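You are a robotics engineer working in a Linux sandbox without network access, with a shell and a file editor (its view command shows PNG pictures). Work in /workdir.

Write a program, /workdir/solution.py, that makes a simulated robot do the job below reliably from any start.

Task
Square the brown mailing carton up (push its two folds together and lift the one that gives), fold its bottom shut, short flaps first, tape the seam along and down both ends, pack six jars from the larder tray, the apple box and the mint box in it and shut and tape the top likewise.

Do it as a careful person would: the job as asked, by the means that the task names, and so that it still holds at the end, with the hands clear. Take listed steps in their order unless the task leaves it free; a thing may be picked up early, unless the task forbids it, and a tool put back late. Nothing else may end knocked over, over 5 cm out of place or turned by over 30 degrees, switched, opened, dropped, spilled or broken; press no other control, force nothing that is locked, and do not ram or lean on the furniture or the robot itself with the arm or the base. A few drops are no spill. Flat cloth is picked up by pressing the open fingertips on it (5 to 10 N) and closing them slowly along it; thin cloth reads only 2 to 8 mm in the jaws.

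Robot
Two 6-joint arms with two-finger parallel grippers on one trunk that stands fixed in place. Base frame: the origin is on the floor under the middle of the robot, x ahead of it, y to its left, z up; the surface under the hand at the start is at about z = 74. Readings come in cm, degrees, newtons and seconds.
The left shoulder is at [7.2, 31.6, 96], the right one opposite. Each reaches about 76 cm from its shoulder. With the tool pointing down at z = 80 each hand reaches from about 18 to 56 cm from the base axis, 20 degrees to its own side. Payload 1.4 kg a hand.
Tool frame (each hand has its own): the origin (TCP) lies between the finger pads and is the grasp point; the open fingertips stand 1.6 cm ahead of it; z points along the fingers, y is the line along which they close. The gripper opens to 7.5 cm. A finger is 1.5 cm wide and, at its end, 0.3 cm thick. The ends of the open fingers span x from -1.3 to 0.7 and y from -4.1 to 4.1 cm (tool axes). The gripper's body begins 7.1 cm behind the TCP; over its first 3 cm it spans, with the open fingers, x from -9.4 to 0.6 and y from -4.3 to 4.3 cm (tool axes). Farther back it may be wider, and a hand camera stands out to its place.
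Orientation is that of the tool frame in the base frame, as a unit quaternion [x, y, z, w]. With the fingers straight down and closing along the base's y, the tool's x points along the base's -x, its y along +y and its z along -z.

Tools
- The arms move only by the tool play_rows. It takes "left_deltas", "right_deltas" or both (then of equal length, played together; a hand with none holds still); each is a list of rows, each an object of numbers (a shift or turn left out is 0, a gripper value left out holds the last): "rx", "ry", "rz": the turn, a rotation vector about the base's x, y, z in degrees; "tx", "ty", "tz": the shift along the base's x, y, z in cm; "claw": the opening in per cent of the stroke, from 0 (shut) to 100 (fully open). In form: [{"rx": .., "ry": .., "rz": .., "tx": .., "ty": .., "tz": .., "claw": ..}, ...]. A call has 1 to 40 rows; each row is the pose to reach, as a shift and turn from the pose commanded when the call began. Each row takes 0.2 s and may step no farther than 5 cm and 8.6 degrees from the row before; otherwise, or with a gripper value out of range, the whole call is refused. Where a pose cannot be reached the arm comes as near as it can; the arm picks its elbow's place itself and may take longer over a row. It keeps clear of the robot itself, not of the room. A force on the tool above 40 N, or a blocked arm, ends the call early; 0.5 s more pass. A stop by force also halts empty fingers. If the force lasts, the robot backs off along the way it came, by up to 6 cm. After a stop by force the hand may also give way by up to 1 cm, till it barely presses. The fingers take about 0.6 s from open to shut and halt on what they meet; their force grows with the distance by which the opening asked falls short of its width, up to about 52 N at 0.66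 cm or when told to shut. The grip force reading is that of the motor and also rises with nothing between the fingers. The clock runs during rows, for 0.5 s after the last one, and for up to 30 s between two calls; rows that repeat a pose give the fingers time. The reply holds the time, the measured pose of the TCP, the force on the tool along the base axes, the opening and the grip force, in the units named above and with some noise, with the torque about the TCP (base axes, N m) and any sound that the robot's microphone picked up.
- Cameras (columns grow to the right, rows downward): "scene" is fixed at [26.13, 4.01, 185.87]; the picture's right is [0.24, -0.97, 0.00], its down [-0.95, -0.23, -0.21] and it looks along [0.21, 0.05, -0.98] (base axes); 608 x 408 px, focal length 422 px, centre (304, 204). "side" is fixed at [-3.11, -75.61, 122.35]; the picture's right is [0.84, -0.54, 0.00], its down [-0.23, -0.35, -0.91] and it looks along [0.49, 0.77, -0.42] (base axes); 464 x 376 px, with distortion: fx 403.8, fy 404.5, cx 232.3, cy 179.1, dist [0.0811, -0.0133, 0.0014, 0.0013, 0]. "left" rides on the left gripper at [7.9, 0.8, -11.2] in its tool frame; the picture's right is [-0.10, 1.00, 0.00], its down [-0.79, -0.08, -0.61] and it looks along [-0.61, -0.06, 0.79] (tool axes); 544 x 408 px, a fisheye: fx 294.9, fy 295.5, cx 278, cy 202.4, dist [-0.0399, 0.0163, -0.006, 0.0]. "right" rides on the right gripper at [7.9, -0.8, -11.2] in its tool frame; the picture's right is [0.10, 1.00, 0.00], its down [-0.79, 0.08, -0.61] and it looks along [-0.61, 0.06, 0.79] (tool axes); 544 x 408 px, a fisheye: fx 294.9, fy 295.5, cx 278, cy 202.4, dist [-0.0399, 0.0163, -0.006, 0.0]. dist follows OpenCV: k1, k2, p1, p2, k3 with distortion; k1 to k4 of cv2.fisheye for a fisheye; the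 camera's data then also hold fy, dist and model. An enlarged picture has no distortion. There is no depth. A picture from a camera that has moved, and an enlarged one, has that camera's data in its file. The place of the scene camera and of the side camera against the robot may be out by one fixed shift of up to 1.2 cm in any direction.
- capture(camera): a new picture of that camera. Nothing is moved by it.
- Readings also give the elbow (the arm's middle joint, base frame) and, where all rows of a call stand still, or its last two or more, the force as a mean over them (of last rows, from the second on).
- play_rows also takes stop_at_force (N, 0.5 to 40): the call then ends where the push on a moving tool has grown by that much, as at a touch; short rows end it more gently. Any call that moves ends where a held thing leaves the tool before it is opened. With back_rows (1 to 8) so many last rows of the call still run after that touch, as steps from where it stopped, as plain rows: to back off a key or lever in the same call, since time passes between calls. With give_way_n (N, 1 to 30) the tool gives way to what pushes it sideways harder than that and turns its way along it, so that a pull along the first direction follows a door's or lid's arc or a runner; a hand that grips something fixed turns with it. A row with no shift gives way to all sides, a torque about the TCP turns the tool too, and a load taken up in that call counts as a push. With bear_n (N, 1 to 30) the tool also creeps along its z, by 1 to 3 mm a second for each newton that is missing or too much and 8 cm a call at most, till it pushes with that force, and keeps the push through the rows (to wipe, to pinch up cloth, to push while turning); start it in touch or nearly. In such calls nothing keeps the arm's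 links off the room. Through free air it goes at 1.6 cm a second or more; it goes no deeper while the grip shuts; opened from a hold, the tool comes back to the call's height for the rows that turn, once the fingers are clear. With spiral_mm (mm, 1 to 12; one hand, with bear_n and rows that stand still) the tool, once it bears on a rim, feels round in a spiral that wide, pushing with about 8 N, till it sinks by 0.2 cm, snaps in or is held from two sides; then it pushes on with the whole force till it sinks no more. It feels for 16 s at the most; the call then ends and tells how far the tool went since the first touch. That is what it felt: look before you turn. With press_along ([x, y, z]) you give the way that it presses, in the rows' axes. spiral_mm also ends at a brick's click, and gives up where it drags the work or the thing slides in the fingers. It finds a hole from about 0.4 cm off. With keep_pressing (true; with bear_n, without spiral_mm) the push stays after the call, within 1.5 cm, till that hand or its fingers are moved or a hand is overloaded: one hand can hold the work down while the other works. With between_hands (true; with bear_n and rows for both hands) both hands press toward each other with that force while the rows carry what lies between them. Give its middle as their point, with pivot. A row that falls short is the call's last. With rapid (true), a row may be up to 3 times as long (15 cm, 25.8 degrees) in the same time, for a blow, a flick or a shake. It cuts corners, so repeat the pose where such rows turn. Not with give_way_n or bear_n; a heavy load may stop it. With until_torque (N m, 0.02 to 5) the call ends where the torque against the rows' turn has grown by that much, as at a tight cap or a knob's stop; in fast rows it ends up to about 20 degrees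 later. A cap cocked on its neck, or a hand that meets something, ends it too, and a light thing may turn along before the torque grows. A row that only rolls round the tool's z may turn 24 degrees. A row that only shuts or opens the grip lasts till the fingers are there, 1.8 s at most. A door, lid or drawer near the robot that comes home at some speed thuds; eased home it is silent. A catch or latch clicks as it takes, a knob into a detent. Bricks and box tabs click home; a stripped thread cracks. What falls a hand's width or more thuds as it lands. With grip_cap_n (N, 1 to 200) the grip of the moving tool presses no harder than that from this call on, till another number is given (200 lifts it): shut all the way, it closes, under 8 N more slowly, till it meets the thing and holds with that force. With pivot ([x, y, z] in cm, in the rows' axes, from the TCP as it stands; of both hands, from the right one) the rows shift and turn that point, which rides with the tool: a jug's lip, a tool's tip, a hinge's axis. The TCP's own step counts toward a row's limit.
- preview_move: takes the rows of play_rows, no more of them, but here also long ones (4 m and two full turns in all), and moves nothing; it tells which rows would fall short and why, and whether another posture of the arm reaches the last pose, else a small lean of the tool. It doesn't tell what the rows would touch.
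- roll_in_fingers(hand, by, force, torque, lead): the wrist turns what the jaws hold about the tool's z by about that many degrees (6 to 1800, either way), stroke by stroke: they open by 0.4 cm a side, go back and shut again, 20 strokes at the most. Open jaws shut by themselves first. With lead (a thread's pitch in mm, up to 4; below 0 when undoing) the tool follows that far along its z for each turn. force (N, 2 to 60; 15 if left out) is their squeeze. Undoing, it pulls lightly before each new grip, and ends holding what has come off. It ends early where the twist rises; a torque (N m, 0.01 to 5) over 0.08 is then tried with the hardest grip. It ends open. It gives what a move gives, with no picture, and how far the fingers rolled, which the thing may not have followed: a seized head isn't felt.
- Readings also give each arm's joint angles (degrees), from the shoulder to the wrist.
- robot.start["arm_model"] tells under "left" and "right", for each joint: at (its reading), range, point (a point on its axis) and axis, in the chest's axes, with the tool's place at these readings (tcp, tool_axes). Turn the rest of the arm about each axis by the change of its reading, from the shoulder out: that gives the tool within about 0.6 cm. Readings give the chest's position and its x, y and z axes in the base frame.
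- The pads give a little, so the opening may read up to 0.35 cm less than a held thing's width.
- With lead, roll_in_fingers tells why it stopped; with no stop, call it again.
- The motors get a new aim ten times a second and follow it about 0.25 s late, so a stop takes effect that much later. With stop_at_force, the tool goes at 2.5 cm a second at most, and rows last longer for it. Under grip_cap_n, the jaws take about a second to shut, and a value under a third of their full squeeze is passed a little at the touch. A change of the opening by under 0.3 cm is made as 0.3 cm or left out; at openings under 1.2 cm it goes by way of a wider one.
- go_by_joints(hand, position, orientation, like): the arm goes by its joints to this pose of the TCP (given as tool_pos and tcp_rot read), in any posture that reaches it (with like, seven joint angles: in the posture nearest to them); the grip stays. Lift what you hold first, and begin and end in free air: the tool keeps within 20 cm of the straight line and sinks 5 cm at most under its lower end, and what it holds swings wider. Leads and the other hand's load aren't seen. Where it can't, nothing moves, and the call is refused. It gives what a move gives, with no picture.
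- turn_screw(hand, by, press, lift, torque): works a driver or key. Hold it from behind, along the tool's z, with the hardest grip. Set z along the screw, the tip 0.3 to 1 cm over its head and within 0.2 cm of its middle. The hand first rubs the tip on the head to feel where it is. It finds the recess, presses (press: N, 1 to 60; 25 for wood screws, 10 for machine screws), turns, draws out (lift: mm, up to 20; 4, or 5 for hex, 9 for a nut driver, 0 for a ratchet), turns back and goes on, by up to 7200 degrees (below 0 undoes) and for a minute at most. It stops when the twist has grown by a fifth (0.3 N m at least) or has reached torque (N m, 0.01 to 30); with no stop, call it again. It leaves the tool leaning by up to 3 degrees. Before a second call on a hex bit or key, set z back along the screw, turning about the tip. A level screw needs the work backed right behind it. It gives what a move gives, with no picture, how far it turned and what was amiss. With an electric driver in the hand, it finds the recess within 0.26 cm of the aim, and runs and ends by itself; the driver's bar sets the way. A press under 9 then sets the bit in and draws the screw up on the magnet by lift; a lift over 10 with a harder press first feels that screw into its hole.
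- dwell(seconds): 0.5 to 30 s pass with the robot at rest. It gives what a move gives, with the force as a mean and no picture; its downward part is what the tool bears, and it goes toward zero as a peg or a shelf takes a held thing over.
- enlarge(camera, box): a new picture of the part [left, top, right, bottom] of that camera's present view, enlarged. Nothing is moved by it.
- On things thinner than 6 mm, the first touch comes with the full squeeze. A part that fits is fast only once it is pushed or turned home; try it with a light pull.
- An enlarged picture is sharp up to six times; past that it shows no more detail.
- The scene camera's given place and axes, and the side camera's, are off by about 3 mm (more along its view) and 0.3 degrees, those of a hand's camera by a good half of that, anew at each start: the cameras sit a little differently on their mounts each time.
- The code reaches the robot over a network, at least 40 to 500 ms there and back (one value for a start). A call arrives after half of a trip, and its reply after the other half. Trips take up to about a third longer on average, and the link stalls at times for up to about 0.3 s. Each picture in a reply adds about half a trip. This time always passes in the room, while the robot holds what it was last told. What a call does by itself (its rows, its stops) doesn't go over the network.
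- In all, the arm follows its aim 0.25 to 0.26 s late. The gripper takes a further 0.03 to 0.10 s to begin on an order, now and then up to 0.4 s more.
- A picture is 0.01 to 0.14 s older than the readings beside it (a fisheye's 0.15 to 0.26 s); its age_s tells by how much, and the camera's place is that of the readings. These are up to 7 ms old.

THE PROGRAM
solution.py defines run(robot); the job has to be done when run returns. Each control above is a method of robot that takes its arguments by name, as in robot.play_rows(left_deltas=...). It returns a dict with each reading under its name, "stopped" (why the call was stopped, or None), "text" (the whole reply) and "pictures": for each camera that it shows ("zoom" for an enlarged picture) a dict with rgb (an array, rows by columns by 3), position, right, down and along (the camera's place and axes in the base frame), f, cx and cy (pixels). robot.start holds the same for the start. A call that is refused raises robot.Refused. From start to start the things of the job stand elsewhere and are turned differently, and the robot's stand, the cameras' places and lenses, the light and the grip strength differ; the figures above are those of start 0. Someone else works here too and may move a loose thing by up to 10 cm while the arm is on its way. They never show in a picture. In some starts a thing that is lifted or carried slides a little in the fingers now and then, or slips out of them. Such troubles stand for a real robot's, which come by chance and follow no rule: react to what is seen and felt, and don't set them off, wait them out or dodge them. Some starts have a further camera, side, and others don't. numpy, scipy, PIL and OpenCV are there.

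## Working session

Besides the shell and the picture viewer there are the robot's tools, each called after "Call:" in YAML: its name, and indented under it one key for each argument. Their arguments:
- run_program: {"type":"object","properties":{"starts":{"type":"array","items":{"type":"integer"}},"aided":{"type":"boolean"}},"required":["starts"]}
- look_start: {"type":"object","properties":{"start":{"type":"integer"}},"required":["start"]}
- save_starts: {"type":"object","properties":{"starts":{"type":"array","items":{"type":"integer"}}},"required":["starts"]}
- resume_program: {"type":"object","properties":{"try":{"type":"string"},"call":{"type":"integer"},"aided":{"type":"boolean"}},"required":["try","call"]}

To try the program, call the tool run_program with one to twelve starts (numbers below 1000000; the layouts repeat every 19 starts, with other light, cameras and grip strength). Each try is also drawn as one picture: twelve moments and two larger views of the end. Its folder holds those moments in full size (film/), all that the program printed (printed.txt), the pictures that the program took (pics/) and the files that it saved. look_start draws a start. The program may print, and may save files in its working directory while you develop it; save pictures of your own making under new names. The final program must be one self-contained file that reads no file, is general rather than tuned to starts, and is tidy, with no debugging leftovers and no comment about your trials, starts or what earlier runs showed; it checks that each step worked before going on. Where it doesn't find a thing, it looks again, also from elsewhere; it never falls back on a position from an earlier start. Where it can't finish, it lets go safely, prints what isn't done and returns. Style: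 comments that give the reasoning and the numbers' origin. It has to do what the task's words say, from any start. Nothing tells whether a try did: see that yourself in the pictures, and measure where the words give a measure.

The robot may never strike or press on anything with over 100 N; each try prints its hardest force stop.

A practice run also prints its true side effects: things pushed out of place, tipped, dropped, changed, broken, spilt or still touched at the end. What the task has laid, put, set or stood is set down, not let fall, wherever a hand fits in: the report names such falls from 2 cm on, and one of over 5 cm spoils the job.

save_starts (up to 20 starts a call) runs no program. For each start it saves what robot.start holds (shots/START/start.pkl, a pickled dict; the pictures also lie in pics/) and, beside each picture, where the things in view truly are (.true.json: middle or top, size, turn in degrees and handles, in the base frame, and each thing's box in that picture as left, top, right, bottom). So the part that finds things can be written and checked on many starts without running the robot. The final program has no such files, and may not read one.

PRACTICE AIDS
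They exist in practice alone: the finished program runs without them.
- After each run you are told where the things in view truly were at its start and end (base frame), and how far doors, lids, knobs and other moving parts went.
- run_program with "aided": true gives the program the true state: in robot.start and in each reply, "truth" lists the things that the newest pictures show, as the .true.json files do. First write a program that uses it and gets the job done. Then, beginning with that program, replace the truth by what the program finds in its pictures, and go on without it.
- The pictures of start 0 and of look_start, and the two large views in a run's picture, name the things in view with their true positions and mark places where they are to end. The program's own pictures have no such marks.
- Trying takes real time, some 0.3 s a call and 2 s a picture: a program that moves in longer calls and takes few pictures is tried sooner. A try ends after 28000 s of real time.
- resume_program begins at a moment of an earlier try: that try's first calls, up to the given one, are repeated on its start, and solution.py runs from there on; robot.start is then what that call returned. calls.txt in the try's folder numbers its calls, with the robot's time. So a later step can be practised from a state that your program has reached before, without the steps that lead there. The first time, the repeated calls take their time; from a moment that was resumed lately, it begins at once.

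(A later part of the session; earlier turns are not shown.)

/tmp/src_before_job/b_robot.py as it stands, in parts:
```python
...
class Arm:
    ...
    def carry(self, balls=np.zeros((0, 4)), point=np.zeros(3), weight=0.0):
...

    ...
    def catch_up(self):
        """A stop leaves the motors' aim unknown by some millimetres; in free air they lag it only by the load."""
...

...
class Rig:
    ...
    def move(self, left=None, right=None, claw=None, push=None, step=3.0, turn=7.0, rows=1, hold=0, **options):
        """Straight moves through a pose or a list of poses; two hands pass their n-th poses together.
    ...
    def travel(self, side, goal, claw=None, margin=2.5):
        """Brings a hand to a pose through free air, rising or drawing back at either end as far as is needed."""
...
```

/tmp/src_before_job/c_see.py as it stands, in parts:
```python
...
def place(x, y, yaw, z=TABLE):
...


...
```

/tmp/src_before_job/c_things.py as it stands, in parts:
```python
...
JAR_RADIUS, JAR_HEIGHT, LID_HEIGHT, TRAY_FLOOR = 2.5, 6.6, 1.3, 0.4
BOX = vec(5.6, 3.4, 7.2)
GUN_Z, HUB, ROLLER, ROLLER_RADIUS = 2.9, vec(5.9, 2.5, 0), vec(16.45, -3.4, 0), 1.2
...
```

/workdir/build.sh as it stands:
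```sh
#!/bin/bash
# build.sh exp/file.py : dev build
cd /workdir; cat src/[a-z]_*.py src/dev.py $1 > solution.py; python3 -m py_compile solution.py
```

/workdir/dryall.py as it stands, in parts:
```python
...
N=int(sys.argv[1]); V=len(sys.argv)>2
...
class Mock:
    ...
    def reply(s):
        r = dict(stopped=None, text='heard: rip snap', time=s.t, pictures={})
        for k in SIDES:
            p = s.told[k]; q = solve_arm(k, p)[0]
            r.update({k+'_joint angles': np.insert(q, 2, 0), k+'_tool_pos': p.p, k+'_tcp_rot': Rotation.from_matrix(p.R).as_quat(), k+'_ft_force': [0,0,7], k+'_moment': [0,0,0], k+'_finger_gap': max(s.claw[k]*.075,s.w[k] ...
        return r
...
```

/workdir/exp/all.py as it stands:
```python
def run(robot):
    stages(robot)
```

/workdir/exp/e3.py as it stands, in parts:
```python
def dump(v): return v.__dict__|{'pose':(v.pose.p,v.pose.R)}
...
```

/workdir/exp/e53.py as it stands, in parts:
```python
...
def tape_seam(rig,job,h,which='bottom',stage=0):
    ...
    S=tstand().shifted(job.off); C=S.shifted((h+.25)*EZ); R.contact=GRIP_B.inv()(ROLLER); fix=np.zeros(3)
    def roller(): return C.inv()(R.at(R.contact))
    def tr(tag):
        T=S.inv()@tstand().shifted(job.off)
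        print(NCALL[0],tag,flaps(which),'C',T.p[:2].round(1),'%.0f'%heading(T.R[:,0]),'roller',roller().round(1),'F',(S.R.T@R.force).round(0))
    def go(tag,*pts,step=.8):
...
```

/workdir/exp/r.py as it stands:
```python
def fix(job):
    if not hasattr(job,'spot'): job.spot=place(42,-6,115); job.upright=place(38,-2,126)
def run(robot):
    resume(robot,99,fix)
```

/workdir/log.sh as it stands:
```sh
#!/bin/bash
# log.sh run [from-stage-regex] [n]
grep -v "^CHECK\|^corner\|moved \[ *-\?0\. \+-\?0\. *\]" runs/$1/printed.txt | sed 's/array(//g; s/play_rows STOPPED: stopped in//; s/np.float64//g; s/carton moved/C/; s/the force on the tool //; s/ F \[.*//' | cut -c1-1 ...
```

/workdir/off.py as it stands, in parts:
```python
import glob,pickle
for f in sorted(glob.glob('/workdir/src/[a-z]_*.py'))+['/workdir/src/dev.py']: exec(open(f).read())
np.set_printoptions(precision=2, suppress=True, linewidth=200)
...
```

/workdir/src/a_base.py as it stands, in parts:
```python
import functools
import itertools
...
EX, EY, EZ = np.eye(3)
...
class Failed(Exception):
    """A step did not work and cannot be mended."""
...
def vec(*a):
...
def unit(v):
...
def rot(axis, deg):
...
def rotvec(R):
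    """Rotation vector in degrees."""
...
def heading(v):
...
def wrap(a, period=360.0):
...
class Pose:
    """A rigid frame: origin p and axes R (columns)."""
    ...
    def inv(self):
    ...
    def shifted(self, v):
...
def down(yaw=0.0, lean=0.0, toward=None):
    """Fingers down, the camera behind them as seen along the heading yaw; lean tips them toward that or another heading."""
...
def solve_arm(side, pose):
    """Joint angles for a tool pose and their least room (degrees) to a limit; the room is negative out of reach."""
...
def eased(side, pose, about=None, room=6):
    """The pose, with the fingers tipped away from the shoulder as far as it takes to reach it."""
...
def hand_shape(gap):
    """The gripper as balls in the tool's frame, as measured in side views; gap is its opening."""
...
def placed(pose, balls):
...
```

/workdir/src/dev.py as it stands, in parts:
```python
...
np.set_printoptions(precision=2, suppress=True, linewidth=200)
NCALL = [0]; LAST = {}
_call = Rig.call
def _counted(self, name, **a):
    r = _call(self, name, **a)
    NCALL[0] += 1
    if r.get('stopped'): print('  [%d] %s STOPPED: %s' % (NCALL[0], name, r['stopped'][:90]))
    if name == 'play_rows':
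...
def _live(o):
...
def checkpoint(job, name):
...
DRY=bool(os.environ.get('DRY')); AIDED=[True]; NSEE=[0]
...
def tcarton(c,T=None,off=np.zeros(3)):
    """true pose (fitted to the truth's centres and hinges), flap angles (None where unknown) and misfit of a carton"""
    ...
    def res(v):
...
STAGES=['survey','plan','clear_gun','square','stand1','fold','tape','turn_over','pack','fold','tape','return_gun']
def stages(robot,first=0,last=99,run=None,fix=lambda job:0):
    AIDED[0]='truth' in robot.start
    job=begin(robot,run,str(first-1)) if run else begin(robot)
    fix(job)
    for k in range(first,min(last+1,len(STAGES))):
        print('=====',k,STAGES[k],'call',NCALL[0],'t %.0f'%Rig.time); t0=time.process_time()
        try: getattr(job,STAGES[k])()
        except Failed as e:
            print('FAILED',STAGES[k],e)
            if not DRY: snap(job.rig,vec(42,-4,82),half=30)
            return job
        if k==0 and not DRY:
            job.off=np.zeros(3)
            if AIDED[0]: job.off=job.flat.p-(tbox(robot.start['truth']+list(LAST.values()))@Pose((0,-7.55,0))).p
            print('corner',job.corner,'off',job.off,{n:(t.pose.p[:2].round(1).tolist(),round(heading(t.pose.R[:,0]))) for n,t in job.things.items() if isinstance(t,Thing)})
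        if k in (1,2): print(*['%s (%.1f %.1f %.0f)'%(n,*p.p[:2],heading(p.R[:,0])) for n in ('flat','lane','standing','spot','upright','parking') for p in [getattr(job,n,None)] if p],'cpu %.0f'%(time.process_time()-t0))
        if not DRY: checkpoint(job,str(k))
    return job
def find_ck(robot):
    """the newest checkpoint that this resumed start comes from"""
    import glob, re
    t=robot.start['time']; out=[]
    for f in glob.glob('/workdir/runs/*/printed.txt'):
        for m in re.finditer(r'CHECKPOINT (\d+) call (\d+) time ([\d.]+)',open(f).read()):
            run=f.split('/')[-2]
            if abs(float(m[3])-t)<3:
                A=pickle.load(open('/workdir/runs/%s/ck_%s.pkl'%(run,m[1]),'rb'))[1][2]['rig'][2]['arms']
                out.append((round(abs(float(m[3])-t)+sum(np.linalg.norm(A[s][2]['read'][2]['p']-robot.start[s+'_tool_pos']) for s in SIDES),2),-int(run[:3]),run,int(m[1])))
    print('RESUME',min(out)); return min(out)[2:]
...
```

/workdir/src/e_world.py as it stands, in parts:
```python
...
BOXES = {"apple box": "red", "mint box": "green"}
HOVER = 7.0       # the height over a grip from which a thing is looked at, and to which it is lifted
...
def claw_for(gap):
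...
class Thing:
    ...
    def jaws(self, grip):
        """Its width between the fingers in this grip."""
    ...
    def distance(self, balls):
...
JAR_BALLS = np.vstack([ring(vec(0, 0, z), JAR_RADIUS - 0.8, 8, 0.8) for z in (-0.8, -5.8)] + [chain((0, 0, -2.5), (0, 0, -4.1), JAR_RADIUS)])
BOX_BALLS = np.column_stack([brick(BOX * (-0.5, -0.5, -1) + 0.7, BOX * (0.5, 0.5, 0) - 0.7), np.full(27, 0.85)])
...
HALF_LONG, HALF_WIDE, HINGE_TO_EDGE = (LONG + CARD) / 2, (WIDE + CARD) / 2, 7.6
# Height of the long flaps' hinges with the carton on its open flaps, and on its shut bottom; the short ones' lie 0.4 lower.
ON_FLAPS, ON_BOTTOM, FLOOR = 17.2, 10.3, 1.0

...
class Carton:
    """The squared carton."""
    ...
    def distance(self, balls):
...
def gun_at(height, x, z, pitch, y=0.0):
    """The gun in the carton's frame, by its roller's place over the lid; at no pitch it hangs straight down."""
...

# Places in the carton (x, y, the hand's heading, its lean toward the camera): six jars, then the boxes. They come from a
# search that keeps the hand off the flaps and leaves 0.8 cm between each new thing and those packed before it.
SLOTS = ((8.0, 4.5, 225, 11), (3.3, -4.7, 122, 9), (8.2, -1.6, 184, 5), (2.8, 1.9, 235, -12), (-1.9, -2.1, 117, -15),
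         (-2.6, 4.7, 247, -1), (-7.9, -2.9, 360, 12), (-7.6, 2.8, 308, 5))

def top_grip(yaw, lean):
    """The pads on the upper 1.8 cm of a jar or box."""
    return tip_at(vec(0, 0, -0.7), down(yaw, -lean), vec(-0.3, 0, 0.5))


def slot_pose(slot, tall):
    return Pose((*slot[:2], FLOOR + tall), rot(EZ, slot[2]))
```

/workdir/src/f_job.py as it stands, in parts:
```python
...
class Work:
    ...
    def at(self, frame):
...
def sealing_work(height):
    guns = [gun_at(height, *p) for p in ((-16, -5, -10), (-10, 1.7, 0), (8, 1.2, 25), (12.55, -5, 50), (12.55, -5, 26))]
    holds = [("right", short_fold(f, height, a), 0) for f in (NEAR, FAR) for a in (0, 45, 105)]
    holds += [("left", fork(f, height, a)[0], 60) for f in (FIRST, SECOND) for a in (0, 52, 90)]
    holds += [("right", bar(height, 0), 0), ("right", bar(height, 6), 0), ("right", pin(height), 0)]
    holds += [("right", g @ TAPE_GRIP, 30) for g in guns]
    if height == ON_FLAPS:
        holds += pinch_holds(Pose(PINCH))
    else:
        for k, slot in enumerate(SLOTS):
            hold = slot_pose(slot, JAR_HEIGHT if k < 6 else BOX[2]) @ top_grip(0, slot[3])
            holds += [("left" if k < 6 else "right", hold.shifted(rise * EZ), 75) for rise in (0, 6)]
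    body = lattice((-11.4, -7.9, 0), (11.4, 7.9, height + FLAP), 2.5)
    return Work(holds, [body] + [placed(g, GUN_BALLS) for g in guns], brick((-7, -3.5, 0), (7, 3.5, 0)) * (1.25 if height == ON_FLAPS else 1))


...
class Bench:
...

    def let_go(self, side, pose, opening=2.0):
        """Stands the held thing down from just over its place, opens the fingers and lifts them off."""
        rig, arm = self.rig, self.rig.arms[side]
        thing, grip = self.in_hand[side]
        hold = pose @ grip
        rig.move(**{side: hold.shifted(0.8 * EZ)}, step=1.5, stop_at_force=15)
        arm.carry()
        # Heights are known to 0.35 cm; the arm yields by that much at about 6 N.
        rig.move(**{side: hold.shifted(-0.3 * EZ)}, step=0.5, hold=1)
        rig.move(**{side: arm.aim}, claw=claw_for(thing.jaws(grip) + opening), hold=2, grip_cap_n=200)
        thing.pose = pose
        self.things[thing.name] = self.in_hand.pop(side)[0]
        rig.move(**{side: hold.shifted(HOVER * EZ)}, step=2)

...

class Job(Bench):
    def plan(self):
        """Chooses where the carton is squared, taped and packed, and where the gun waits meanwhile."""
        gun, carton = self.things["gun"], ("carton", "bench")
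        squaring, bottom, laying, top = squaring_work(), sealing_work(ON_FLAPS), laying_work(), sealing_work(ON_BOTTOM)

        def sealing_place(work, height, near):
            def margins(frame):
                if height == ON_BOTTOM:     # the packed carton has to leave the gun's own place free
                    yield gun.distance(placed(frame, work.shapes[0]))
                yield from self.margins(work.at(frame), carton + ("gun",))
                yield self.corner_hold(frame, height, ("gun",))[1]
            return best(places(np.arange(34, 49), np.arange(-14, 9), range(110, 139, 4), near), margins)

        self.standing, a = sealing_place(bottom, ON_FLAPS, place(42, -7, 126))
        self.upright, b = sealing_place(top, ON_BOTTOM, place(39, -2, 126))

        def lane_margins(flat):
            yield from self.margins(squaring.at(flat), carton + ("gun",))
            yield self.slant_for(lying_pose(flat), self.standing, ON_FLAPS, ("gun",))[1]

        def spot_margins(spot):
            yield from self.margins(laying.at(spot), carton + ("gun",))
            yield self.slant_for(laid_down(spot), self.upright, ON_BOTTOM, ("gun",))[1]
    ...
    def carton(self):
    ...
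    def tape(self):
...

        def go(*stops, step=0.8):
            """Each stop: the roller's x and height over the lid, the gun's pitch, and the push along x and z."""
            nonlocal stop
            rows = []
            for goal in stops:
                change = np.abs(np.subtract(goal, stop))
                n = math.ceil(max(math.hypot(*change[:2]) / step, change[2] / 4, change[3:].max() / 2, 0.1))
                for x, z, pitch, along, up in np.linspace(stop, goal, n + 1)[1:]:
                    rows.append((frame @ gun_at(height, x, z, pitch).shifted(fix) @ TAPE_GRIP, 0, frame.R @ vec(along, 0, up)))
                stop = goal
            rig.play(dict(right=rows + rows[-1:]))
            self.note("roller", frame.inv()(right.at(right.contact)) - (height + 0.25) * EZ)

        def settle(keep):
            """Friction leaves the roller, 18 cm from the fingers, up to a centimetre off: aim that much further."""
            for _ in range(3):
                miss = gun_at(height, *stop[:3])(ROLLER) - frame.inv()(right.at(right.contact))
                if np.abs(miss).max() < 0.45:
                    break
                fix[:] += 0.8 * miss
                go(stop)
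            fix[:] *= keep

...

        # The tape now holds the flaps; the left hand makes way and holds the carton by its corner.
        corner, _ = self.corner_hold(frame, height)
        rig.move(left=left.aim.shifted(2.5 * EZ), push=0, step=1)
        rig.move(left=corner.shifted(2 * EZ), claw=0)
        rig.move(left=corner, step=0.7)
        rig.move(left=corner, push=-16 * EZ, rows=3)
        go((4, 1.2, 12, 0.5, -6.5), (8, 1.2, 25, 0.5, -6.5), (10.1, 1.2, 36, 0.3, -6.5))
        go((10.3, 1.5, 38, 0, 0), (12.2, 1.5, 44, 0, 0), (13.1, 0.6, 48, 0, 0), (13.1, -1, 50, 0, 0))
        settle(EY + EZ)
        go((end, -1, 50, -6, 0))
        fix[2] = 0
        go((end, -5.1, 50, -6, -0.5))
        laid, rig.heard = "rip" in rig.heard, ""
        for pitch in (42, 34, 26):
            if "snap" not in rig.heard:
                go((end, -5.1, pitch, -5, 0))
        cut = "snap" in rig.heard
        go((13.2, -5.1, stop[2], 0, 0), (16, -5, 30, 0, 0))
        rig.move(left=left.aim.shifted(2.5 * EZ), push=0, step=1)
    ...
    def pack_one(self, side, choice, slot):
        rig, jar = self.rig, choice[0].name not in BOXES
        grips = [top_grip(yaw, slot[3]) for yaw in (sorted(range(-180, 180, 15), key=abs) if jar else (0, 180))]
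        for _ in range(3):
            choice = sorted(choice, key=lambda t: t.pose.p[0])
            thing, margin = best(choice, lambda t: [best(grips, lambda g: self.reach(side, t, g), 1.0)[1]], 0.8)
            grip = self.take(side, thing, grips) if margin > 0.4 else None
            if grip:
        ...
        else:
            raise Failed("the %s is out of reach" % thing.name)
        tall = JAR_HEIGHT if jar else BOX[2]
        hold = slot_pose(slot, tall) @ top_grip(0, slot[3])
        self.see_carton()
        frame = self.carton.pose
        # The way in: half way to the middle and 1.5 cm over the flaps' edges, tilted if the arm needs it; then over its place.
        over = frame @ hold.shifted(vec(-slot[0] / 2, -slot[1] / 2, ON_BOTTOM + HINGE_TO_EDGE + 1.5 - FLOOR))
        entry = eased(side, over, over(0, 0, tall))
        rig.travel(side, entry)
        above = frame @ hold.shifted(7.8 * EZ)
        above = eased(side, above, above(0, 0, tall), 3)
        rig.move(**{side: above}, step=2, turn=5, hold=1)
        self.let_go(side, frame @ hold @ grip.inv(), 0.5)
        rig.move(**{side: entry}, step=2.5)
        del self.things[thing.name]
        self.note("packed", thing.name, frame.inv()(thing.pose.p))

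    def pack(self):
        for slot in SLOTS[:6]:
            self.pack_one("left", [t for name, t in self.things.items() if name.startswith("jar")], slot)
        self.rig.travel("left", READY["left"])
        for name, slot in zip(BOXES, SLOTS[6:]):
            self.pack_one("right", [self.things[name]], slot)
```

View /workdir/runs/057_start19/film.png

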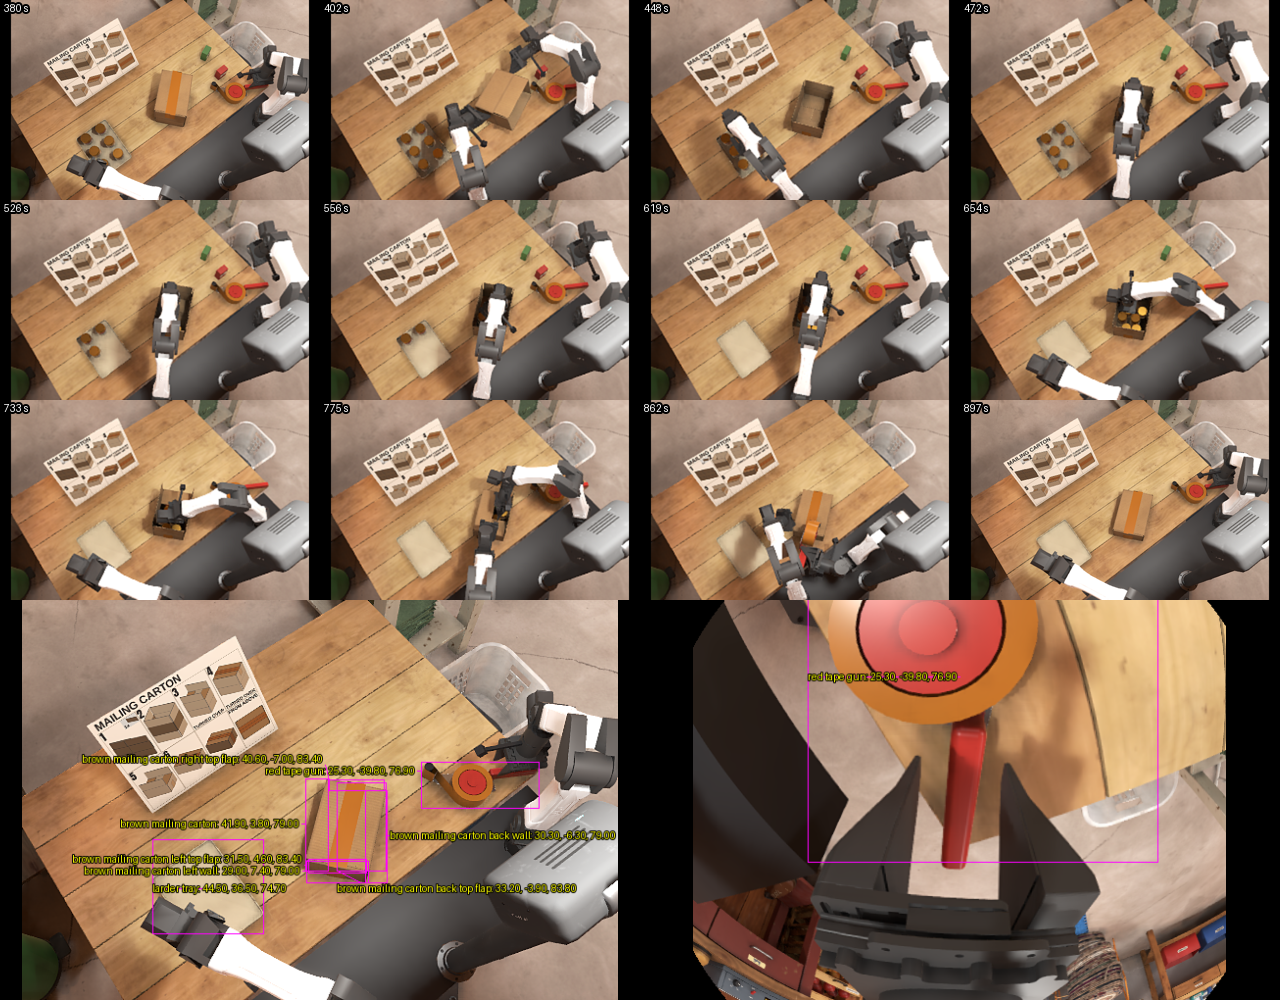

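```bash
cd /workdir && grep -n "\[211\]\|\[271\]" runs/057_start19/printed.txt | cut -c1-420; cat > k.py <<'E'
exec(open('/workdir/off.py').read())
job=_live(pickle.load(open('/workdir/runs/057_start19/ck_8.pkl','rb'))[1]); print(job.off)
c=Carton(place(38,-2,126),ON_BOTTOM)
with open('/workdir/runs/057_start19/states.pkl','rb') as f:
    while True:
        try: n,arms,T=pickle.load(f)
        except EOFError: break
        if n in (209,210,211,212,213,214,215,224,225,226,227,228,269,270,271,272,273):
            a=_live(arms)['left']; P=tcarton(c,T,job.off)[0] or c.pose
            J=[x for x in T if x['name']=='jar']; J=min(J,key=lambda x:np.linalg.norm(x['centre']-a.at.p))
            model=a.at(a.load[0]) if a.load[1] else None
            print(n,'at',P.inv()(a.at.p),'aim',P.inv()(a.aim.p),'rot',(P.R.T@rotvec(a.at.R@a.aim.R.T)).round(1),'F',(P.R.T@a.force).round(0),'jar',P.inv()(J['centre']+job.off),J.get('tilt'),'model',None if model is None else P.inv()(model),'C',P.p[:2].round(1),round(heading(P.R[:,0])),'gap',a.gap)
E
python3 k.py
```

```text
5:  [211] play_rows STOPPED: stopped in row 3 (left hand): the force on the tool changed by as much as was asked; the c
22:  [271] play_rows STOPPED: stopped in row 3 (left hand): the force on the tool changed by as much as was asked; the c
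[ 0.4 -0.1  0. ]
209 at [ 6.5   2.69 25.8 ] aim [ 6.13  2.46 25.86] rot [ 0.3  0.2 -0.4] F [-0. -0. -1.] jar [ 5.32  2.56 22.7 ] 16 model [ 5.49  2.5  22.82] C [37.9 -2.1] 128 gap 4.88
210 at [ 8.33  4.48 15.55] aim [ 8.35  4.57 15.25] rot [ 0.3  0.3 -0.1] F [ 3.  0. -2.] jar [ 8.04  4.31 12.  ] 1 model [ 8.17  4.36 12.41] C [37.9 -2. ] 128 gap 4.87
211 at [ 8.14  4.78 13.08] aim [8.2  4.01 8.25] rot [3.  0.5 0.3] F [ 2. -0.  2.] jar [7.86 4.68 9.6 ] 2 model [7.97 4.81 9.93] C [37.5 -2. ] 129 gap 4.87
212 at [8.03 3.49 7.54] aim [8.17 3.65 7.15] rot [-0.4  0.3  0.1] F [-0. -2.  8.] jar [7.8  3.19 4.1 ] 1 model None C [37.3 -2.1] 130 gap 4.87
213 at [8.07 3.57 7.07] aim [7.96 3.7  7.15] rot [-0.5 -0.2 -0.1] F [-2. -1.  0.] jar [7.66 3.18 4.  ] 0 model None C [37.2 -1.9] 130 gap 5.47
214 at [ 8.29  3.56 14.04] aim [ 7.88  3.7  14.45] rot [-0.6 -0.5 -0.1] F [-1. -1. -1.] jar [7.58 3.17 4.  ] 0 model None C [37.1 -1.8] 130 gap 5.47
215 at [ 5.72  1.36 25.43] aim [ 5.58  1.68 25.86] rot [-0.9 -0.3  0.2] F [-1.  0.  0.] jar [7.57 3.13 4.  ] 0 model None C [37.1 -1.9] 130 gap 5.47
224 at [ 2.9  -2.7  25.94] aim [ 3.1  -2.36 25.79] rot [-0.   0.1  0.1] F [ 0.  1. -1.] jar [ 2.42 -2.21 22.9 ] 12 model [ 2.14 -2.61 22.89] C [37.1 -1.9] 130 gap 4.85
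225 at [ 3.17 -5.29 15.45] aim [ 3.3  -4.9  15.24] rot [0.2 0.1 0.1] F [ 1.  0. -2.] jar [ 3.2  -4.75 12.4 ] 1 model [ 3.05 -5.09 12.31] C [37.  -1.8] 130 gap 4.85
226 at [ 3.31 -5.21  8.17] aim [ 3.28 -4.84  8.24] rot [ 0.1 -0.1 -0.1] F [ 4.  0. -2.] jar [ 3.26 -4.76  5.2 ] 1 model [ 3.21 -5.01  5.03] C [37.1 -1.8] 130 gap 4.85
227 at [ 3.05 -5.01  7.08] aim [ 3.28 -4.84  7.14] rot [0.5 0.2 0. ] F [ 0. -0.  1.] jar [ 3.04 -4.7   4.  ] 0 model None C [37.1 -1.8] 130 gap 4.84
228 at [ 2.98 -5.05  7.12] aim [ 3.28 -4.84  7.14] rot [ 0.2  0.3 -0.1] F [ 1. -1.  1.] jar [ 2.82 -4.65  4.  ] 6 model None C [37.1 -1.8] 130 gap 5.54
269 at [ 0.1  -1.75 25.55] aim [ 0.3  -1.37 25.56] rot [ 0.2 -0.1 -0. ] F [-2.  0. -1.] jar [-0.16 -1.36 22.3 ] 8 model [-0.5 -1.4 22.6] C [36.9 -1.4] 131 gap 4.84
270 at [-1.56 -2.81 15.09] aim [-1.46 -2.56 15.11] rot [ 0.1  0.1 -0. ] F [ 1.  1. -1.] jar [-1.45 -2.36 12.  ] 1 model [-1.77 -2.44 12.09] C [36.9 -1.4] 130 gap 4.84
271 at [-1.76 -2.31 13.33] aim [-1.56 -2.55  8.11] rot [1.3 0.9 0.3] F [ 3.  1. -2.] jar [-1.65 -1.87 10.2 ] 2 model [-1.99 -1.87 10.33] C [36.8 -1.4] 132 gap 4.84
272 at [-1.68 -2.78  7.31] aim [-1.46 -2.56  7.01] rot [-0.3  0.4 -0.2] F [-3. -1.  7.] jar [-1.5  -2.58  4.1 ] 4 model None C [36.9 -1.4] 130 gap 4.84
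273 at [-1.93 -2.76  7.49] aim [-1.46 -2.54  7.01] rot [-0.2  0.9 -0.2] F [-0.  0.  1.] jar [-1.66 -2.43  3.9 ] 5 model None C [36.9 -1.4] 130 gap 5.54
```

```bash
cd /workdir && sed -i 's/ON_FLAPS, ON_BOTTOM, FLOOR = 17.2, 10.3, 1.0/ON_FLAPS, ON_BOTTOM, FLOOR = 17.2, 9.8, 0.75/' src/e_world.py && cat pack_search.py && cat > k.py <<'E'
exec(open('/workdir/off.py').read())
c=Carton(Pose(),ON_BOTTOM)
for k,s in enumerate(SLOTS):
    tall=JAR_HEIGHT if k<6 else BOX[2]; h=slot_pose(s,tall)@top_grip(0,s[3]); H=hand_shape(5.5 if k<6 else 4.0)
    print(k,[round(c.distance(placed(h.shifted(z*EZ),H)),2) for z in range(0,11)], round(c.distance(placed(slot_pose(s,tall).shifted(2*EZ),JAR_BALLS if k<6 else BOX_BALLS)),2))
E
python3 k.py | sed 's/np.float64//g; s/[()]//g'
```

```text
exec(open('off.py').read())
import sys
HJ=hand_shape(5.3); HX=hand_shape(3.7)
def boxd(P,c,half,yaw=0):
    Q=P[:,:3]-c
    if yaw: Q=Q@rot(EZ,yaw)
    d=np.abs(Q)-half
    return np.linalg.norm(np.maximum(d,0),axis=1)+np.minimum(d.max(1),0)-P[:,3]
WALLS=[(vec(0,s*7.7,0),vec(11.3,.2,17.9)) for s in (-1,1)]+[(vec(s*11.2,0,0),vec(.2,7.7,17.6)) for s in (-1,1)]
S=place(39,-2,126)
def pose(k,v):
    x,y,yaw,lean=v
    z=(7.6-1.8) if k<6 else (8.2-1.8)
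    return tip_at(vec(x,y,z+1.1),down(yaw,-lean),vec(-.3,0,.5))
def hand(k,v): return placed(pose(k,v),HJ if k<6 else HX)
def foot(k,v):
    if k<6: return np.array([[v[0],v[1],5,2.5]])
    Q=rot(EZ,v[2]); return np.array([[*(vec(v[0],v[1],5)+Q@vec(a,b,0)),0] for a in (-2.8,-1.4,0,1.4,2.8) for b in (-1.7,1.7)]+[[*(vec(v[0],v[1],5)+Q@vec(a,0,0)),0] for a in (-2.8,2.8)])
def itemd(P,k,v):
    if k>=6: return boxd(P,vec(v[0],v[1],0),vec(2.8,1.7,8.2),v[2])
    d=np.column_stack([np.hypot(P[:,0]-v[0],P[:,1]-v[1])-2.5,P[:,2]-7.6])
    return np.linalg.norm(np.maximum(d,0),axis=1)+np.minimum(d.max(1),0)-P[:,3]
def cons(X):
    V=X.reshape(8,4)*[1,1,10,10]; o=[]
    for k,v in enumerate(V):
        H=hand(k,v); F=foot(k,v)
        o+=[(boxd(H,*w).min()-.25)*4+.8 for w in WALLS]
        o+=[(h-np.max(s*F[:,i]+F[:,3])-.3)*4+.8 for s in (-1,1) for i,h in ((0,11),(1,7.5))]
        o+=[(solve_arm('left' if k<6 else 'right',(S@pose(k,v)).shifted(u*EZ))[1]-m)/10+.8 for u,m in ((0,8),(7.6,4))]
        for j in range(k): o+=[itemd(H,j,V[j]).min()+.3,itemd(F,j,V[j]).min()-.0]
    return np.array(o)
if __name__=='__main__':
  rng=np.random.default_rng(int(sys.argv[1])); t0=time.time(); res=[]
  while time.time()-t0<500:
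    J=[(7.8,-2.9),(7.8,2.9),(2,-2.9),(2,2.9),(-3.5,-2.9),(-3.5,2.9)]; B=[(-8.5,-3.5),(-8.5,3.5)]
    mode=rng.integers(3)
    if mode==1: J=[(7.8,-2.9),(7.8,2.9),(2,-4.5),(-3.5,-4.5),(2,2),(-3.5,2)]
    if mode==2: J=[(8,-4),(8,3),(3,-4.5),(3,3),(-2.5,-4.5),(-2.5,3)]
    if rng.random()<.5: J=[(8,2),(7.3,-4.3),(2.1,-3.7),(3.2,4.8),(-2,2.5),(-3.8,-4.8)]
    if rng.random()<.5: J=[(8.2,-1.8),(7.9,4.4),(2.7,1.8),(3,-4.7),(-2.2,-1.8),(-2.3,4.7)]
    if rng.random()<.3: B=[(-8,-4.5),(-8,1)]
    J=np.array(J)+rng.normal(0,.4,(6,2)); 
    if rng.random()<.6: J=J[np.argsort(-J[:,0]+rng.normal(0,2,6))]
    if rng.random()<.5: J[:,1]*=-1
    V=[[*p,np.clip(heading(-p*[.6,1])%360+rng.normal(0,30),90,285)/10,.3] for p in J]+[[*p,rng.choice([360,360,340,380,270])/10,1] for p in np.array(B)[rng.permutation(2)]]
    bounds=[(-9,9),(-6,6),(7,30),(-1.5,2.5)]*6+[(-10,10),(-6,6),(17,41),(-1.5,2.5)]*2+[(None,None)]
    x0=np.r_[np.ravel(V),-1]; x0=np.array([np.clip(a,b[0],b[1]) if b[0] is not None else a for a,b in zip(x0,bounds)])
    r=optimize.minimize(lambda x:-x[-1],x0,jac=lambda x:np.r_[np.zeros(32),-1],bounds=bounds,constraints=dict(type='ineq',fun=lambda x:cons(x[:-1])-x[-1]),method='SLSQP',options=dict(maxiter=60,eps=.02))
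    res.append((cons(r.x[:-1]).min(),r.x[:-1].reshape(8,4)*[1,1,10,10]))
  res.sort(key=lambda r:-r[0]); print(len(res),[round(r[0],2) for r in res[:8]])
  for c,V in res[:3]: print(round(c,2),[tuple(float(round(a,1)) for a in v) for v in V])
0 [0.16, 0.16, 0.16, 0.16, 0.16, 0.18, 0.18, 0.19, 0.19, 0.19, 0.19] 0.5
1 [0.39, 0.39, 0.39, 0.39, 0.39, 0.39, 0.39, 0.39, 0.39, 0.39, 0.39] 0.3
2 [0.25, 0.25, 0.25, 0.25, 0.25, 0.25, 0.52, 1.09, 1.45, 1.62, 1.62] 0.3
3 [0.53, 0.53, 0.53, 0.55, 0.93, 1.43, 1.81, 1.95, 2.29, 2.59, 2.84] 3.1
4 [0.63, 1.0, 1.0, 1.05, 1.26, 1.31, 1.7, 1.9, 2.27, 2.55, 2.85] 2.9
5 [0.3, 0.3, 0.3, 0.3, 0.3, 0.43, 0.43, 0.55, 0.67, 0.7, 0.77] 0.3
6 [0.3, 0.3, 0.3, 0.3, 0.3, 0.3, 0.36, 0.87, 1.25, 1.71, 2.01] 0.15
7 [0.28, 0.28, 0.29, 0.3, 0.33, 0.42, 0.7, 0.83, 0.94, 1.03, 1.06] 0.47
```

```bash
cd /workdir && cat > pack_search2.py <<'E'
exec(open('off.py').read())
import sys
HJ=hand_shape(5.3); HX=hand_shape(3.7)
def boxd(P,c,half,yaw=0):
    Q=P[:,:3]-c
    if yaw: Q=Q@rot(EZ,yaw)
    d=np.abs(Q)-half
    return np.linalg.norm(np.maximum(d,0),axis=1)+np.minimum(d.max(1),0)-P[:,3]
WALLS=[(vec(0,s*7.7,0),vec(11.3,.2,17.4)) for s in (-1,1)]+[(vec(s*11.2,0,0),vec(.2,7.7,17.1)) for s in (-1,1)]
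SS=[place(39,-2,126),place(42,0,122)]
def pose(k,v):
    return slot_pose(v,JAR_HEIGHT if k<6 else BOX[2])@top_grip(0,v[3])
def foot(k,v):
    if k<6: return np.array([[v[0],v[1],5,2.5]])
    Q=rot(EZ,v[2]); return np.array([[*(vec(v[0],v[1],5)+Q@vec(a,b,0)),0] for a in (-2.8,-1.4,0,1.4,2.8) for b in (-1.7,1.7)]+[[*(vec(v[0],v[1],5)+Q@vec(a,0,0)),0] for a in (-2.8,2.8)])
@functools.lru_cache(4000)
def own(k,v):
    P=pose(k,v); H=placed(P,HJ if k<6 else HX); F=foot(k,v); e=vec(v[4],v[5],0,0); He,Fe=H+e+[0,0,.8,0],F+e
    w=lambda H,F:[boxd(H,*w).min() for w in WALLS]+[h-np.max(s*F[:,i]+F[:,3]) for s in (-1,1) for i,h in ((0,11),(1,7.5))]
    fixed=[x-.3 for x in w(H,F)]+[(solve_arm('left' if k<6 else 'right',(S@P).shifted(u*EZ))[1]-m-d)/10 for S,d in zip(SS,(3,-3)) for u,m in ((0,8),(7.6,2))]
    low=H[:,2]-H[:,3]<9.5
    return fixed,w(He,Fe),np.vstack([H[low]+[0,0,0,-.3],F]),np.vstack([He[low]+[0,0,0,-.3],Fe])
def itemd(P,k,v,lean):
    if k>=6: return boxd(P,vec(v[0],v[1],0),vec(2.8,1.7,7.95),v[2]).min()
    o=[]
    for sh in (0,lean) if lean else (0,):
        d=np.column_stack([np.hypot(P[:,0]-v[0]-sh,P[:,1]-v[1])-2.5,P[:,2]-7.35])
        o.append((np.linalg.norm(np.maximum(d,0),axis=1)+np.minimum(d.max(1),0)-P[:,3]).min())
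    return min(o)
@functools.lru_cache(20000)
def pair(k,v,j,u,lean):
    _,_,A,B=own(k,v); return itemd(A,j,u,lean)-.4,itemd(B,j,u,lean)
def cons(X,tilt):
    V=[tuple(v) for v in X[:-1].reshape(8,6)*[1,1,10,10,1,1]]; fx=[]; m=[]
    for k,v in enumerate(V):
        a,b,_,_=own(k,v); fx+=a; m+=b
        for j in range(k): a,b=pair(k,v,j,V[j],tilt[j]); fx.append(a); m.append(b)
    return np.r_[fx,np.array(m)-X[-1]]
if __name__=='__main__':
  rng=np.random.default_rng(int(sys.argv[1])); t0=time.time(); res=[]
  while time.time()-t0<int(sys.argv[2]):
    J=[[(8,4.5),(8,-4.5),(4.3,0),(0,4.7),(0,-4.7),(-4.3,0)],[(8.3,0),(4.3,4.7),(4.3,-4.7),(0,0),(-2,4.7),(-2,-4.7)],[(8.2,-1.8),(7.9,4.4),(4.3,-4.8),(2.7,1.8),(-.8,-3),(-2,4.7)],
       [(8,4.5),(8,-4.5),(4.3,0),(2,4.7),(2,-4.7),(-.8,0)],[(8,4.5),(8,-3),(3,4.7),(3,-4.7),(0,0),(-4.3,4.7)],[(8,4.5),(8,-4.5),(4.3,0),(.5,4.7),(.5,-4.7),(-4.5,4.7)],[(8,4.5),(8,-4.5),(4.3,0),(.5,4.7),(.5,-4.7),(-8,4.5)],[(8,4.5),(8,-4.5),(-8,4.5),(-8,-4.5),(0,4.7),(0,-4.7)]][rng.integers(8)]
    B=[(-8,-4.5),(-8,4.5)] if J[5][1]==0 and rng.random()<.8 else [(-8,-4.5),(-8,0)] if J[5][1]>4 else [(-8,-2.5),(-8,2.5)]
    if J[2][0]==-8: B=[(5,0),(-5,0)]
    if J[5][0]==-8: B=[(-8,-4.5),(-4.5,0)]
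    J=np.array(J,float); B=np.array(B,float)
    if rng.random()<.5: J[:,1]*=-1; B[:,1]*=-1
    J=J[np.argsort(-J[:,0]*rng.random()*.6-abs(J[:,1])*2*rng.random()+rng.normal(0,1,6))]
    zone=[(4.2,9) if x>4 else (-9,-4.2) if x<-4 else (-.9,.9) if abs(x)<1 else (1,3.3) if x>0 else (-3.3,-1) for x in J[:,0]]; tilt=[-.6*np.sign(x) if 1<abs(x)<4 else 0 for x in J[:,0]]+[0,0]
    V=[[*p,np.clip(heading(-p*[.6,1])%360+rng.normal(0,25),90,285)/10,.3,*(-p/8)] for p in J]+[[*p,np.clip(270+wrap(heading(-p*[.6,1])-290)+20+rng.normal(0,25),190,410)/10,.7,*(-p/8)] for p in B[rng.permutation(2)]]
    bounds=[b for z in zone for b in (z,(-6,6),(7,30),(-1.5,2.5),(-3,3),(-3,3))]+[(-10,10),(-6,6),(17,41),(-1.5,2.5),(-3,3),(-3,3)]*2+[(-3,3)]
    x0=np.r_[np.ravel(V),0]; x0=np.array([np.clip(a,*b) for a,b in zip(x0,bounds)])
    r=optimize.minimize(lambda x:-x[-1],x0,jac=lambda x:np.r_[np.zeros(48),-1],bounds=bounds,constraints=dict(type='ineq',fun=lambda x:cons(x,tilt)),method='SLSQP',options=dict(maxiter=70,eps=.02))
    c=cons(r.x,tilt).min(); res.append((r.x[-1]+3*min(c,0),r.x[-1],c,r.x[:-1].reshape(8,6)*[1,1,10,10,1,1]))
    res.sort(key=lambda r:-r[0]); pickle.dump(res,open('ps%s.pkl'%sys.argv[1],'wb'))
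  print(len(res),[round(r[0],2) for r in res[:8]])
  for _,m,c,V in res[:3]: print(round(m,2),round(c,2),[tuple(float(round(a,1)) for a in v) for v in V])
E
export OMP_NUM_THREADS=1 OPENBLAS_NUM_THREADS=1; (python3 pack_search2.py 1 540 > p1.txt 2>&1 &) ; python3 pack_search2.py 2 540 > p2.txt 2>&1; sleep 15; cat p1.txt p2.txt | sed 's/np.float64//g'
```

```text
204 [(0.9), (0.76), (0.71), (0.7), (0.66), (0.65), (0.64), (0.64)]
0.92 -0.01 [(4.3, 4.7, 278.8, 2.2, -0.5, -0.6), (7.9, 0.3, 168.8, 2.7, -0.6, -0.7), (4.3, -4.4, 133.2, 10.5, -1.5, 0.5), (0.9, -0.1, 185.6, 0.4, -1.1, -0.0), (-2.0, -4.7, 90.0, 3.0, -2.9, 0.6), (-1.5, 4.7, 274.5, 3.0, -2.9, -0.6), (-7.7, -2.6, 363.3, 23.5, 0.5, 2.0), (-7.2, 4.0, 309.4, 4.7, 0.2, -0.6)]
0.77 -0.0 [(8.2, -1.1, 169.8, -5.2, -1.0, 0.0), (6.9, 4.7, 240.9, 9.1, -2.1, -0.5), (4.2, -4.7, 93.4, -9.5, -1.1, 0.5), (-3.0, 4.7, 265.4, -7.7, 0.2, -0.6), (2.2, 1.9, 178.4, -6.0, -0.0, -0.7), (-0.9, -2.9, 108.9, -11.8, -0.9, -0.0), (-7.5, -4.5, 383.2, 25.0, 0.5, 0.5), (-7.5, 1.5, 338.5, -2.0, 0.7, -0.6)]
0.71 -0.0 [(4.9, -4.3, 131.3, 7.9, -0.5, 0.6), (8.2, 0.5, 197.1, 1.8, -0.8, 0.4), (4.4, 4.7, 275.1, 2.9, -0.6, -0.5), (0.9, 0.2, 169.2, 0.2, -0.3, -0.2), (-2.1, 4.7, 278.1, 3.0, -1.7, -0.8), (-1.3, -4.7, 89.9, 2.8, -2.1, 0.6), (-7.7, 3.9, 306.2, 7.1, 0.4, -0.4), (-4.8, -1.0, 384.8, 14.3, -1.1, -0.4)]
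214 [(0.76), (0.61), (0.61), (0.61), (0.56), (0.54), (0.53), (0.53)]
0.76 -0.0 [(8.2, -1.0, 187.0, -7.6, -1.0, 0.1), (6.7, 4.7, 243.5, 8.9, -2.0, -0.5), (2.3, 1.6, 214.2, -2.4, -0.7, 0.5), (4.3, -4.7, 91.4, -9.3, -1.0, 0.5), (-2.7, 4.7, 294.6, 8.0, -1.1, -0.5), (-0.9, -3.1, 113.4, -9.1, -0.8, -0.1), (-7.9, 1.4, 360.7, 7.4, 0.6, -1.1), (-7.1, -3.9, 376.3, 25.0, 0.0, 0.3)]
0.61 -0.0 [(8.2, 3.9, 213.8, 14.4, -1.0, -0.6), (8.2, -4.1, 146.5, 17.0, -1.0, 0.4), (2.8, -4.7, 127.2, 8.2, -0.4, 0.6), (2.7, 4.7, 235.8, 7.4, -0.4, -0.6), (-4.2, 4.7, 284.8, 3.0, 0.4, -0.6), (-0.9, -0.2, 171.9, -6.2, -0.3, 0.1), (-7.5, -4.5, 383.2, 25.0, 1.0, 0.6), (-7.4, 0.4, 347.8, -10.3, 0.1, 0.2)]
0.61 -0.0 [(8.2, 4.0, 214.4, 14.5, -1.0, -0.3), (8.2, -1.8, 172.4, 3.5, -1.1, 0.0), (2.6, 4.7, 269.3, -10.6, -0.4, -0.6), (3.3, -4.7, 124.1, 12.6, -0.4, 0.3), (-0.6, -0.4, 156.5, -8.4, -0.5, -0.2), (-4.2, 4.7, 276.3, 3.6, -0.4, -0.7), (-7.9, 0.2, 359.8, 7.0, 1.1, -0.6), (-5.8, -4.4, 383.9, 25.0, 0.4, 0.2)]
```

```bash
cd /workdir && python3 - <<'E'
p='src/e_world.py'; s=open(p).read()
a=s.index('# Places in the carton'); b=s.index('def top_grip')
s=s[:a]+'''# Places in the carton for six jars and then the boxes: x, y, the hand's heading, its lean toward the camera, and the offset
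# at which it comes down. They are the outcome of a numerical search for the widest gap, 0.9 cm, that hand and load keep
# on their way down from the flaps and from what is packed before.
Slot = collections.namedtuple("Slot", "x y yaw lean dx dy")
SLOTS = [Slot(*s) for s in (
    (4.3, 4.7, 279, 2, -0.8, -1.2), (7.9, 0.3, 169, 3, -0.6, -0.7), (4.3, -4.4, 133, 10, -1.5, 0.7), (0.9, -0.1, 186, 0, -1.5, 0),
    (-2.0, -4.7, 90, 3, -2.9, 0.9), (-1.5, 4.7, 274, 3, -2.9, -0.9), (-7.7, -2.6, 363, 23, 0.5, 2.0), (-7.2, 4.0, 309, 5, 0.2, -0.6))]


'''+s[b:]
s=s.replace('''    return Pose((*slot[:2], FLOOR + tall), rot(EZ, slot[2]))''','''    return Pose((slot.x, slot.y, FLOOR + tall), rot(EZ, slot.yaw))''')
open(p,'w').write(s)
p='src/a_base.py'; s=open(p).read()
s=s.replace('import functools','import collections\nimport functools')
open(p,'w').write(s)

p='src/f_job.py'; s=open(p).read()
s=s.replace('top_grip(0, slot[3])','top_grip(0, slot.lean)').replace('top_grip(yaw, slot[3])','top_grip(yaw, slot.lean)')
s=s.replace("place(39, -2, 126))","place(40, -2, 122))")
a=s.index('    def let_go('); b=s.index('class Job(')
s=s[:a]+'''    def lower(self, side, hold):
        """Sinks a held thing to just over its place; tells whether it got there, or nearly so if it hangs lower than it did."""
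        stopped = self.rig.move(**{side: hold.shifted(0.8 * EZ)}, step=1.5, stop_at_force=14)
        return not stopped or self.rig.arms[side].at.p[2] - hold.p[2] < 2

    def let_go(self, side, pose, opening=2.0):
        """Stands the held thing down from just over its place, opens the fingers and lifts them off it."""
        rig, arm = self.rig, self.rig.arms[side]
        thing, grip = self.in_hand[side]
        hold = pose @ grip
        arm.carry()
        # Heights are known to 0.35 cm; the arm yields by that much at about 6 N.
        hold = Pose((*hold.p[:2], max(hold.p[2] - 0.3, arm.aim.p[2] - (0.2 if arm.adrift else 1.1))), hold.R)
        rig.move(**{side: hold}, step=0.5, hold=1)
        rig.move(**{side: arm.aim}, claw=claw_for(thing.jaws(grip) + opening), hold=2, grip_cap_n=200)
        thing.pose = pose
        self.things[thing.name] = self.in_hand.pop(side)[0]
        rig.move(**{side: hold.shifted(3 * EZ)}, step=2)

    def put(self, side, pose):
        hold = pose @ self.in_hand[side][1]
        self.rig.travel(side, hold.shifted(HOVER * EZ))
        if not self.lower(side, hold):
            raise Failed("something is in the way of the " + self.in_hand[side][0].name)
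        self.let_go(side, pose)
        self.rig.move(**{side: hold.shifted(HOVER * EZ)})


'''+s[b:]
a=s.index('        tall = JAR_HEIGHT if jar'); b=s.index('    def pack(self):')
s=s[:a]+'''        tall = JAR_HEIGHT if jar else BOX[2]
        hold = slot_pose(slot, tall) @ top_grip(0, slot.lean)
        self.see_carton()
        # The way in: half way to the middle and 1.5 cm over the flaps' edges, tilted if the arm needs it; then over its place.
        over = self.carton.pose @ hold.shifted(vec(-slot.x / 2, -slot.y / 2, ON_BOTTOM + HINGE_TO_EDGE + 1.5 - FLOOR))
        entry = eased(side, over, over(0, 0, tall))
        rig.travel(side, entry)
        # Should it land on a rim, it is tried a little to the middle, to the empty end, and to either side.
        for shift in ((0, 0), -0.6 * unit((slot.x, slot.y)), (-0.7, 0), (-0.3, 0.7), (-0.3, -0.7), (0.6, 0)):
            frame = self.carton.pose
            way_down = frame @ hold.shifted(vec(slot.dx + shift[0], slot.dy + shift[1], 0))
            above = way_down.shifted(7.8 * EZ)
            above = eased(side, above, above(0, 0, tall), 3)
            rig.move(**{side: above}, step=2, turn=5, hold=1)
            if arm.adrift:
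                arm.catch_up()
            if self.lower(side, way_down):
                break
            self.note("blocked", frame.inv()(arm.at.p) - hold.p)
            rig.move(**{side: arm.aim.shifted(1.5 * EZ)})
            self.see_carton()
        else:
            raise Failed("the %s does not go into the carton" % thing.name)
        hold = frame @ hold
        rig.move(**{side: Pose((*hold.p[:2], arm.aim.p[2]), hold.R)}, step=0.7)
        self.let_go(side, hold @ grip.inv(), 0.5)
        rig.move(**{side: [above, entry]}, step=2.5)
        del self.things[thing.name]

'''+s[b:]
s=s.replace('''        rig, jar = self.rig, choice[0].name not in BOXES''','''        rig, arm, jar = self.rig, self.rig.arms[side], choice[0].name not in BOXES''')
s=s.replace('''        go((10.3, 1.5, 38, 0, 0), (12.2, 1.5, 44, 0, 0), (13.1, 0.6, 48, 0, 0), (13.1, -1, 50, 0, 0))
        settle(EY + EZ)
        go((end, -1, 50, -6, 0))
''','''        # On the lid the roller's axle reads 0.85 cm over it; any difference is an error of height that holds for the corner too.
        frame = frame.shifted(np.clip(roller()[2] - 0.85, -0.7, 0.7) * EZ)
        go((10.3, 1.5, 38, 0, 0), (12.2, 1.5, 44, 0, 0), (13.1, 0.6, 48, 0, 0), (13.1, -1.3, 50, 0, 0))
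        settle(EY + EZ)
        go((end, -1.3, 50, -6, 0))
''')
s=s.replace('''        def go(*stops, step=0.8):''','''        def roller():
            return frame.inv()(right.at(right.contact)) - (height + 0.25) * EZ

        def go(*stops, step=0.8):''')
s=s.replace('''self.note("roller", frame.inv()(right.at(right.contact)) - (height + 0.25) * EZ)''','''self.note("roller", roller())''')
s=s.replace('''miss = gun_at(height, *stop[:3])(ROLLER) - frame.inv()(right.at(right.contact))''','''miss = vec(stop[0], 0, stop[1]) - roller()''')
open(p,'w').write(s)
E
cp exp/r.py exp/all.py; ./build.sh exp/all.py; sed -i "s/r = dict(stopped=None, text='heard: rip snap', time=s.t/r = dict(stopped=None, text='heard: rip snap', time=s.t/" dryall.py; for n in 0 9 1 6; do python3 dryall.py $n v | grep "LAYOUT\|margins\|LIMIT\|FAIL\|^flat\|nearer" | grep -v "parking\|tray" | head -12; done
```

```text
LAYOUT 0 (19, 36.5) time 714 calls 326
[1] 0s margins 2.49 2.35 2.07 7.37
flat (41.4 6.1 3) lane (41.5 -1.5 10) standing (42.0 -7.0 126) spot (42.0 -6.0 115) upright (39.0 -2.0 122) cpu 2
[233] 0s nearer [ 50.  -37.4  81.2] 1.75
LAYOUT 9 (34, 31.5) time 766 calls 358
[1] 0s margins 2.01 1.52 2.77 2.44
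flat (49.1 1.2 -23) lane (47.5 -6.0 -15) standing (45.0 -9.0 122) spot (42.0 -6.0 110) upright (43.0 1.0 126) cpu 9
[179] 0s nearer [56.  35.7 81. ] 2.4
[203] 0s nearer [58.  27.3 81. ] 1.5
[227] 0s nearer [58.  33.7 81. ] 1.75
[265] 0s nearer [ 56.  -40.9  81.2] 2.16
LAYOUT 1 (29, 21.5) time 767 calls 348
[1] 0s margins 2.49 2.08 2.46 4.16
flat (46.0 -17.8 -23) lane (46.0 -16.5 -15) standing (42.0 -7.0 126) spot (42.0 -6.0 115) upright (39.0 -2.0 126) cpu 0
[192] 0s nearer [56.  19.3 81. ] 1.79
[217] 0s nearer [58.  25.7 81. ] 1.61
[255] 0s nearer [ 54.  -49.4  81.2] 2.1
LAYOUT 6 (24, 21.5) time 743 calls 330
[1] 0s margins 2.49 1.89 2.63 4.16
flat (42.0 -17.1 -6) lane (41.5 -16.5 -5) standing (42.0 -7.0 126) spot (42.0 -6.0 115) upright (38.0 -4.0 122) cpu 19
[213] 0s nearer [ 42.  -52.3  81.2] 2.08
[237] 0s nearer [ 52.  -52.7  81.2] 1.88
```

```bash
cd /workdir && python3 - <<'E'
p='src/dev.py'; s=open(p).read()
s=s.replace("NCALL = [0]; LAST = {}","""NCALL = [0]; LAST = {}
import builtins
def print(*a, **k):
    if os.environ.get('DRY') or os.path.exists('/workdir/off.py') and os.getcwd()=='/workdir' and 'OFFLINE' in globals(): return builtins.print(*a, **k)
    with open('log.txt','a') as f: builtins.print(*a, file=f)
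    if str(a[0]).startswith(('FAILED','DONE','Not done')): builtins.print(*a)""")
s=s.replace("glob.glob('/workdir/runs/*/printed.txt')","glob.glob('/workdir/runs/*/printed.txt')+glob.glob('/workdir/runs/*/log.txt')")
s=s.replace("""        if not DRY: checkpoint(job,str(k))
    return job""","""        if not DRY: checkpoint(job,str(k))
    print('DONE up to',STAGES[k]); return job""")
open(p,'w').write(s)
E
sed -i 's/^import glob,pickle/import glob,pickle\nOFFLINE=1/' off.py
sed -i 's#runs/$1/printed.txt#$(ls runs/$1/log.txt runs/$1/printed.txt 2>/dev/null | head -1)#' log.sh; ./build.sh exp/all.py
```

```text
(no output)
```

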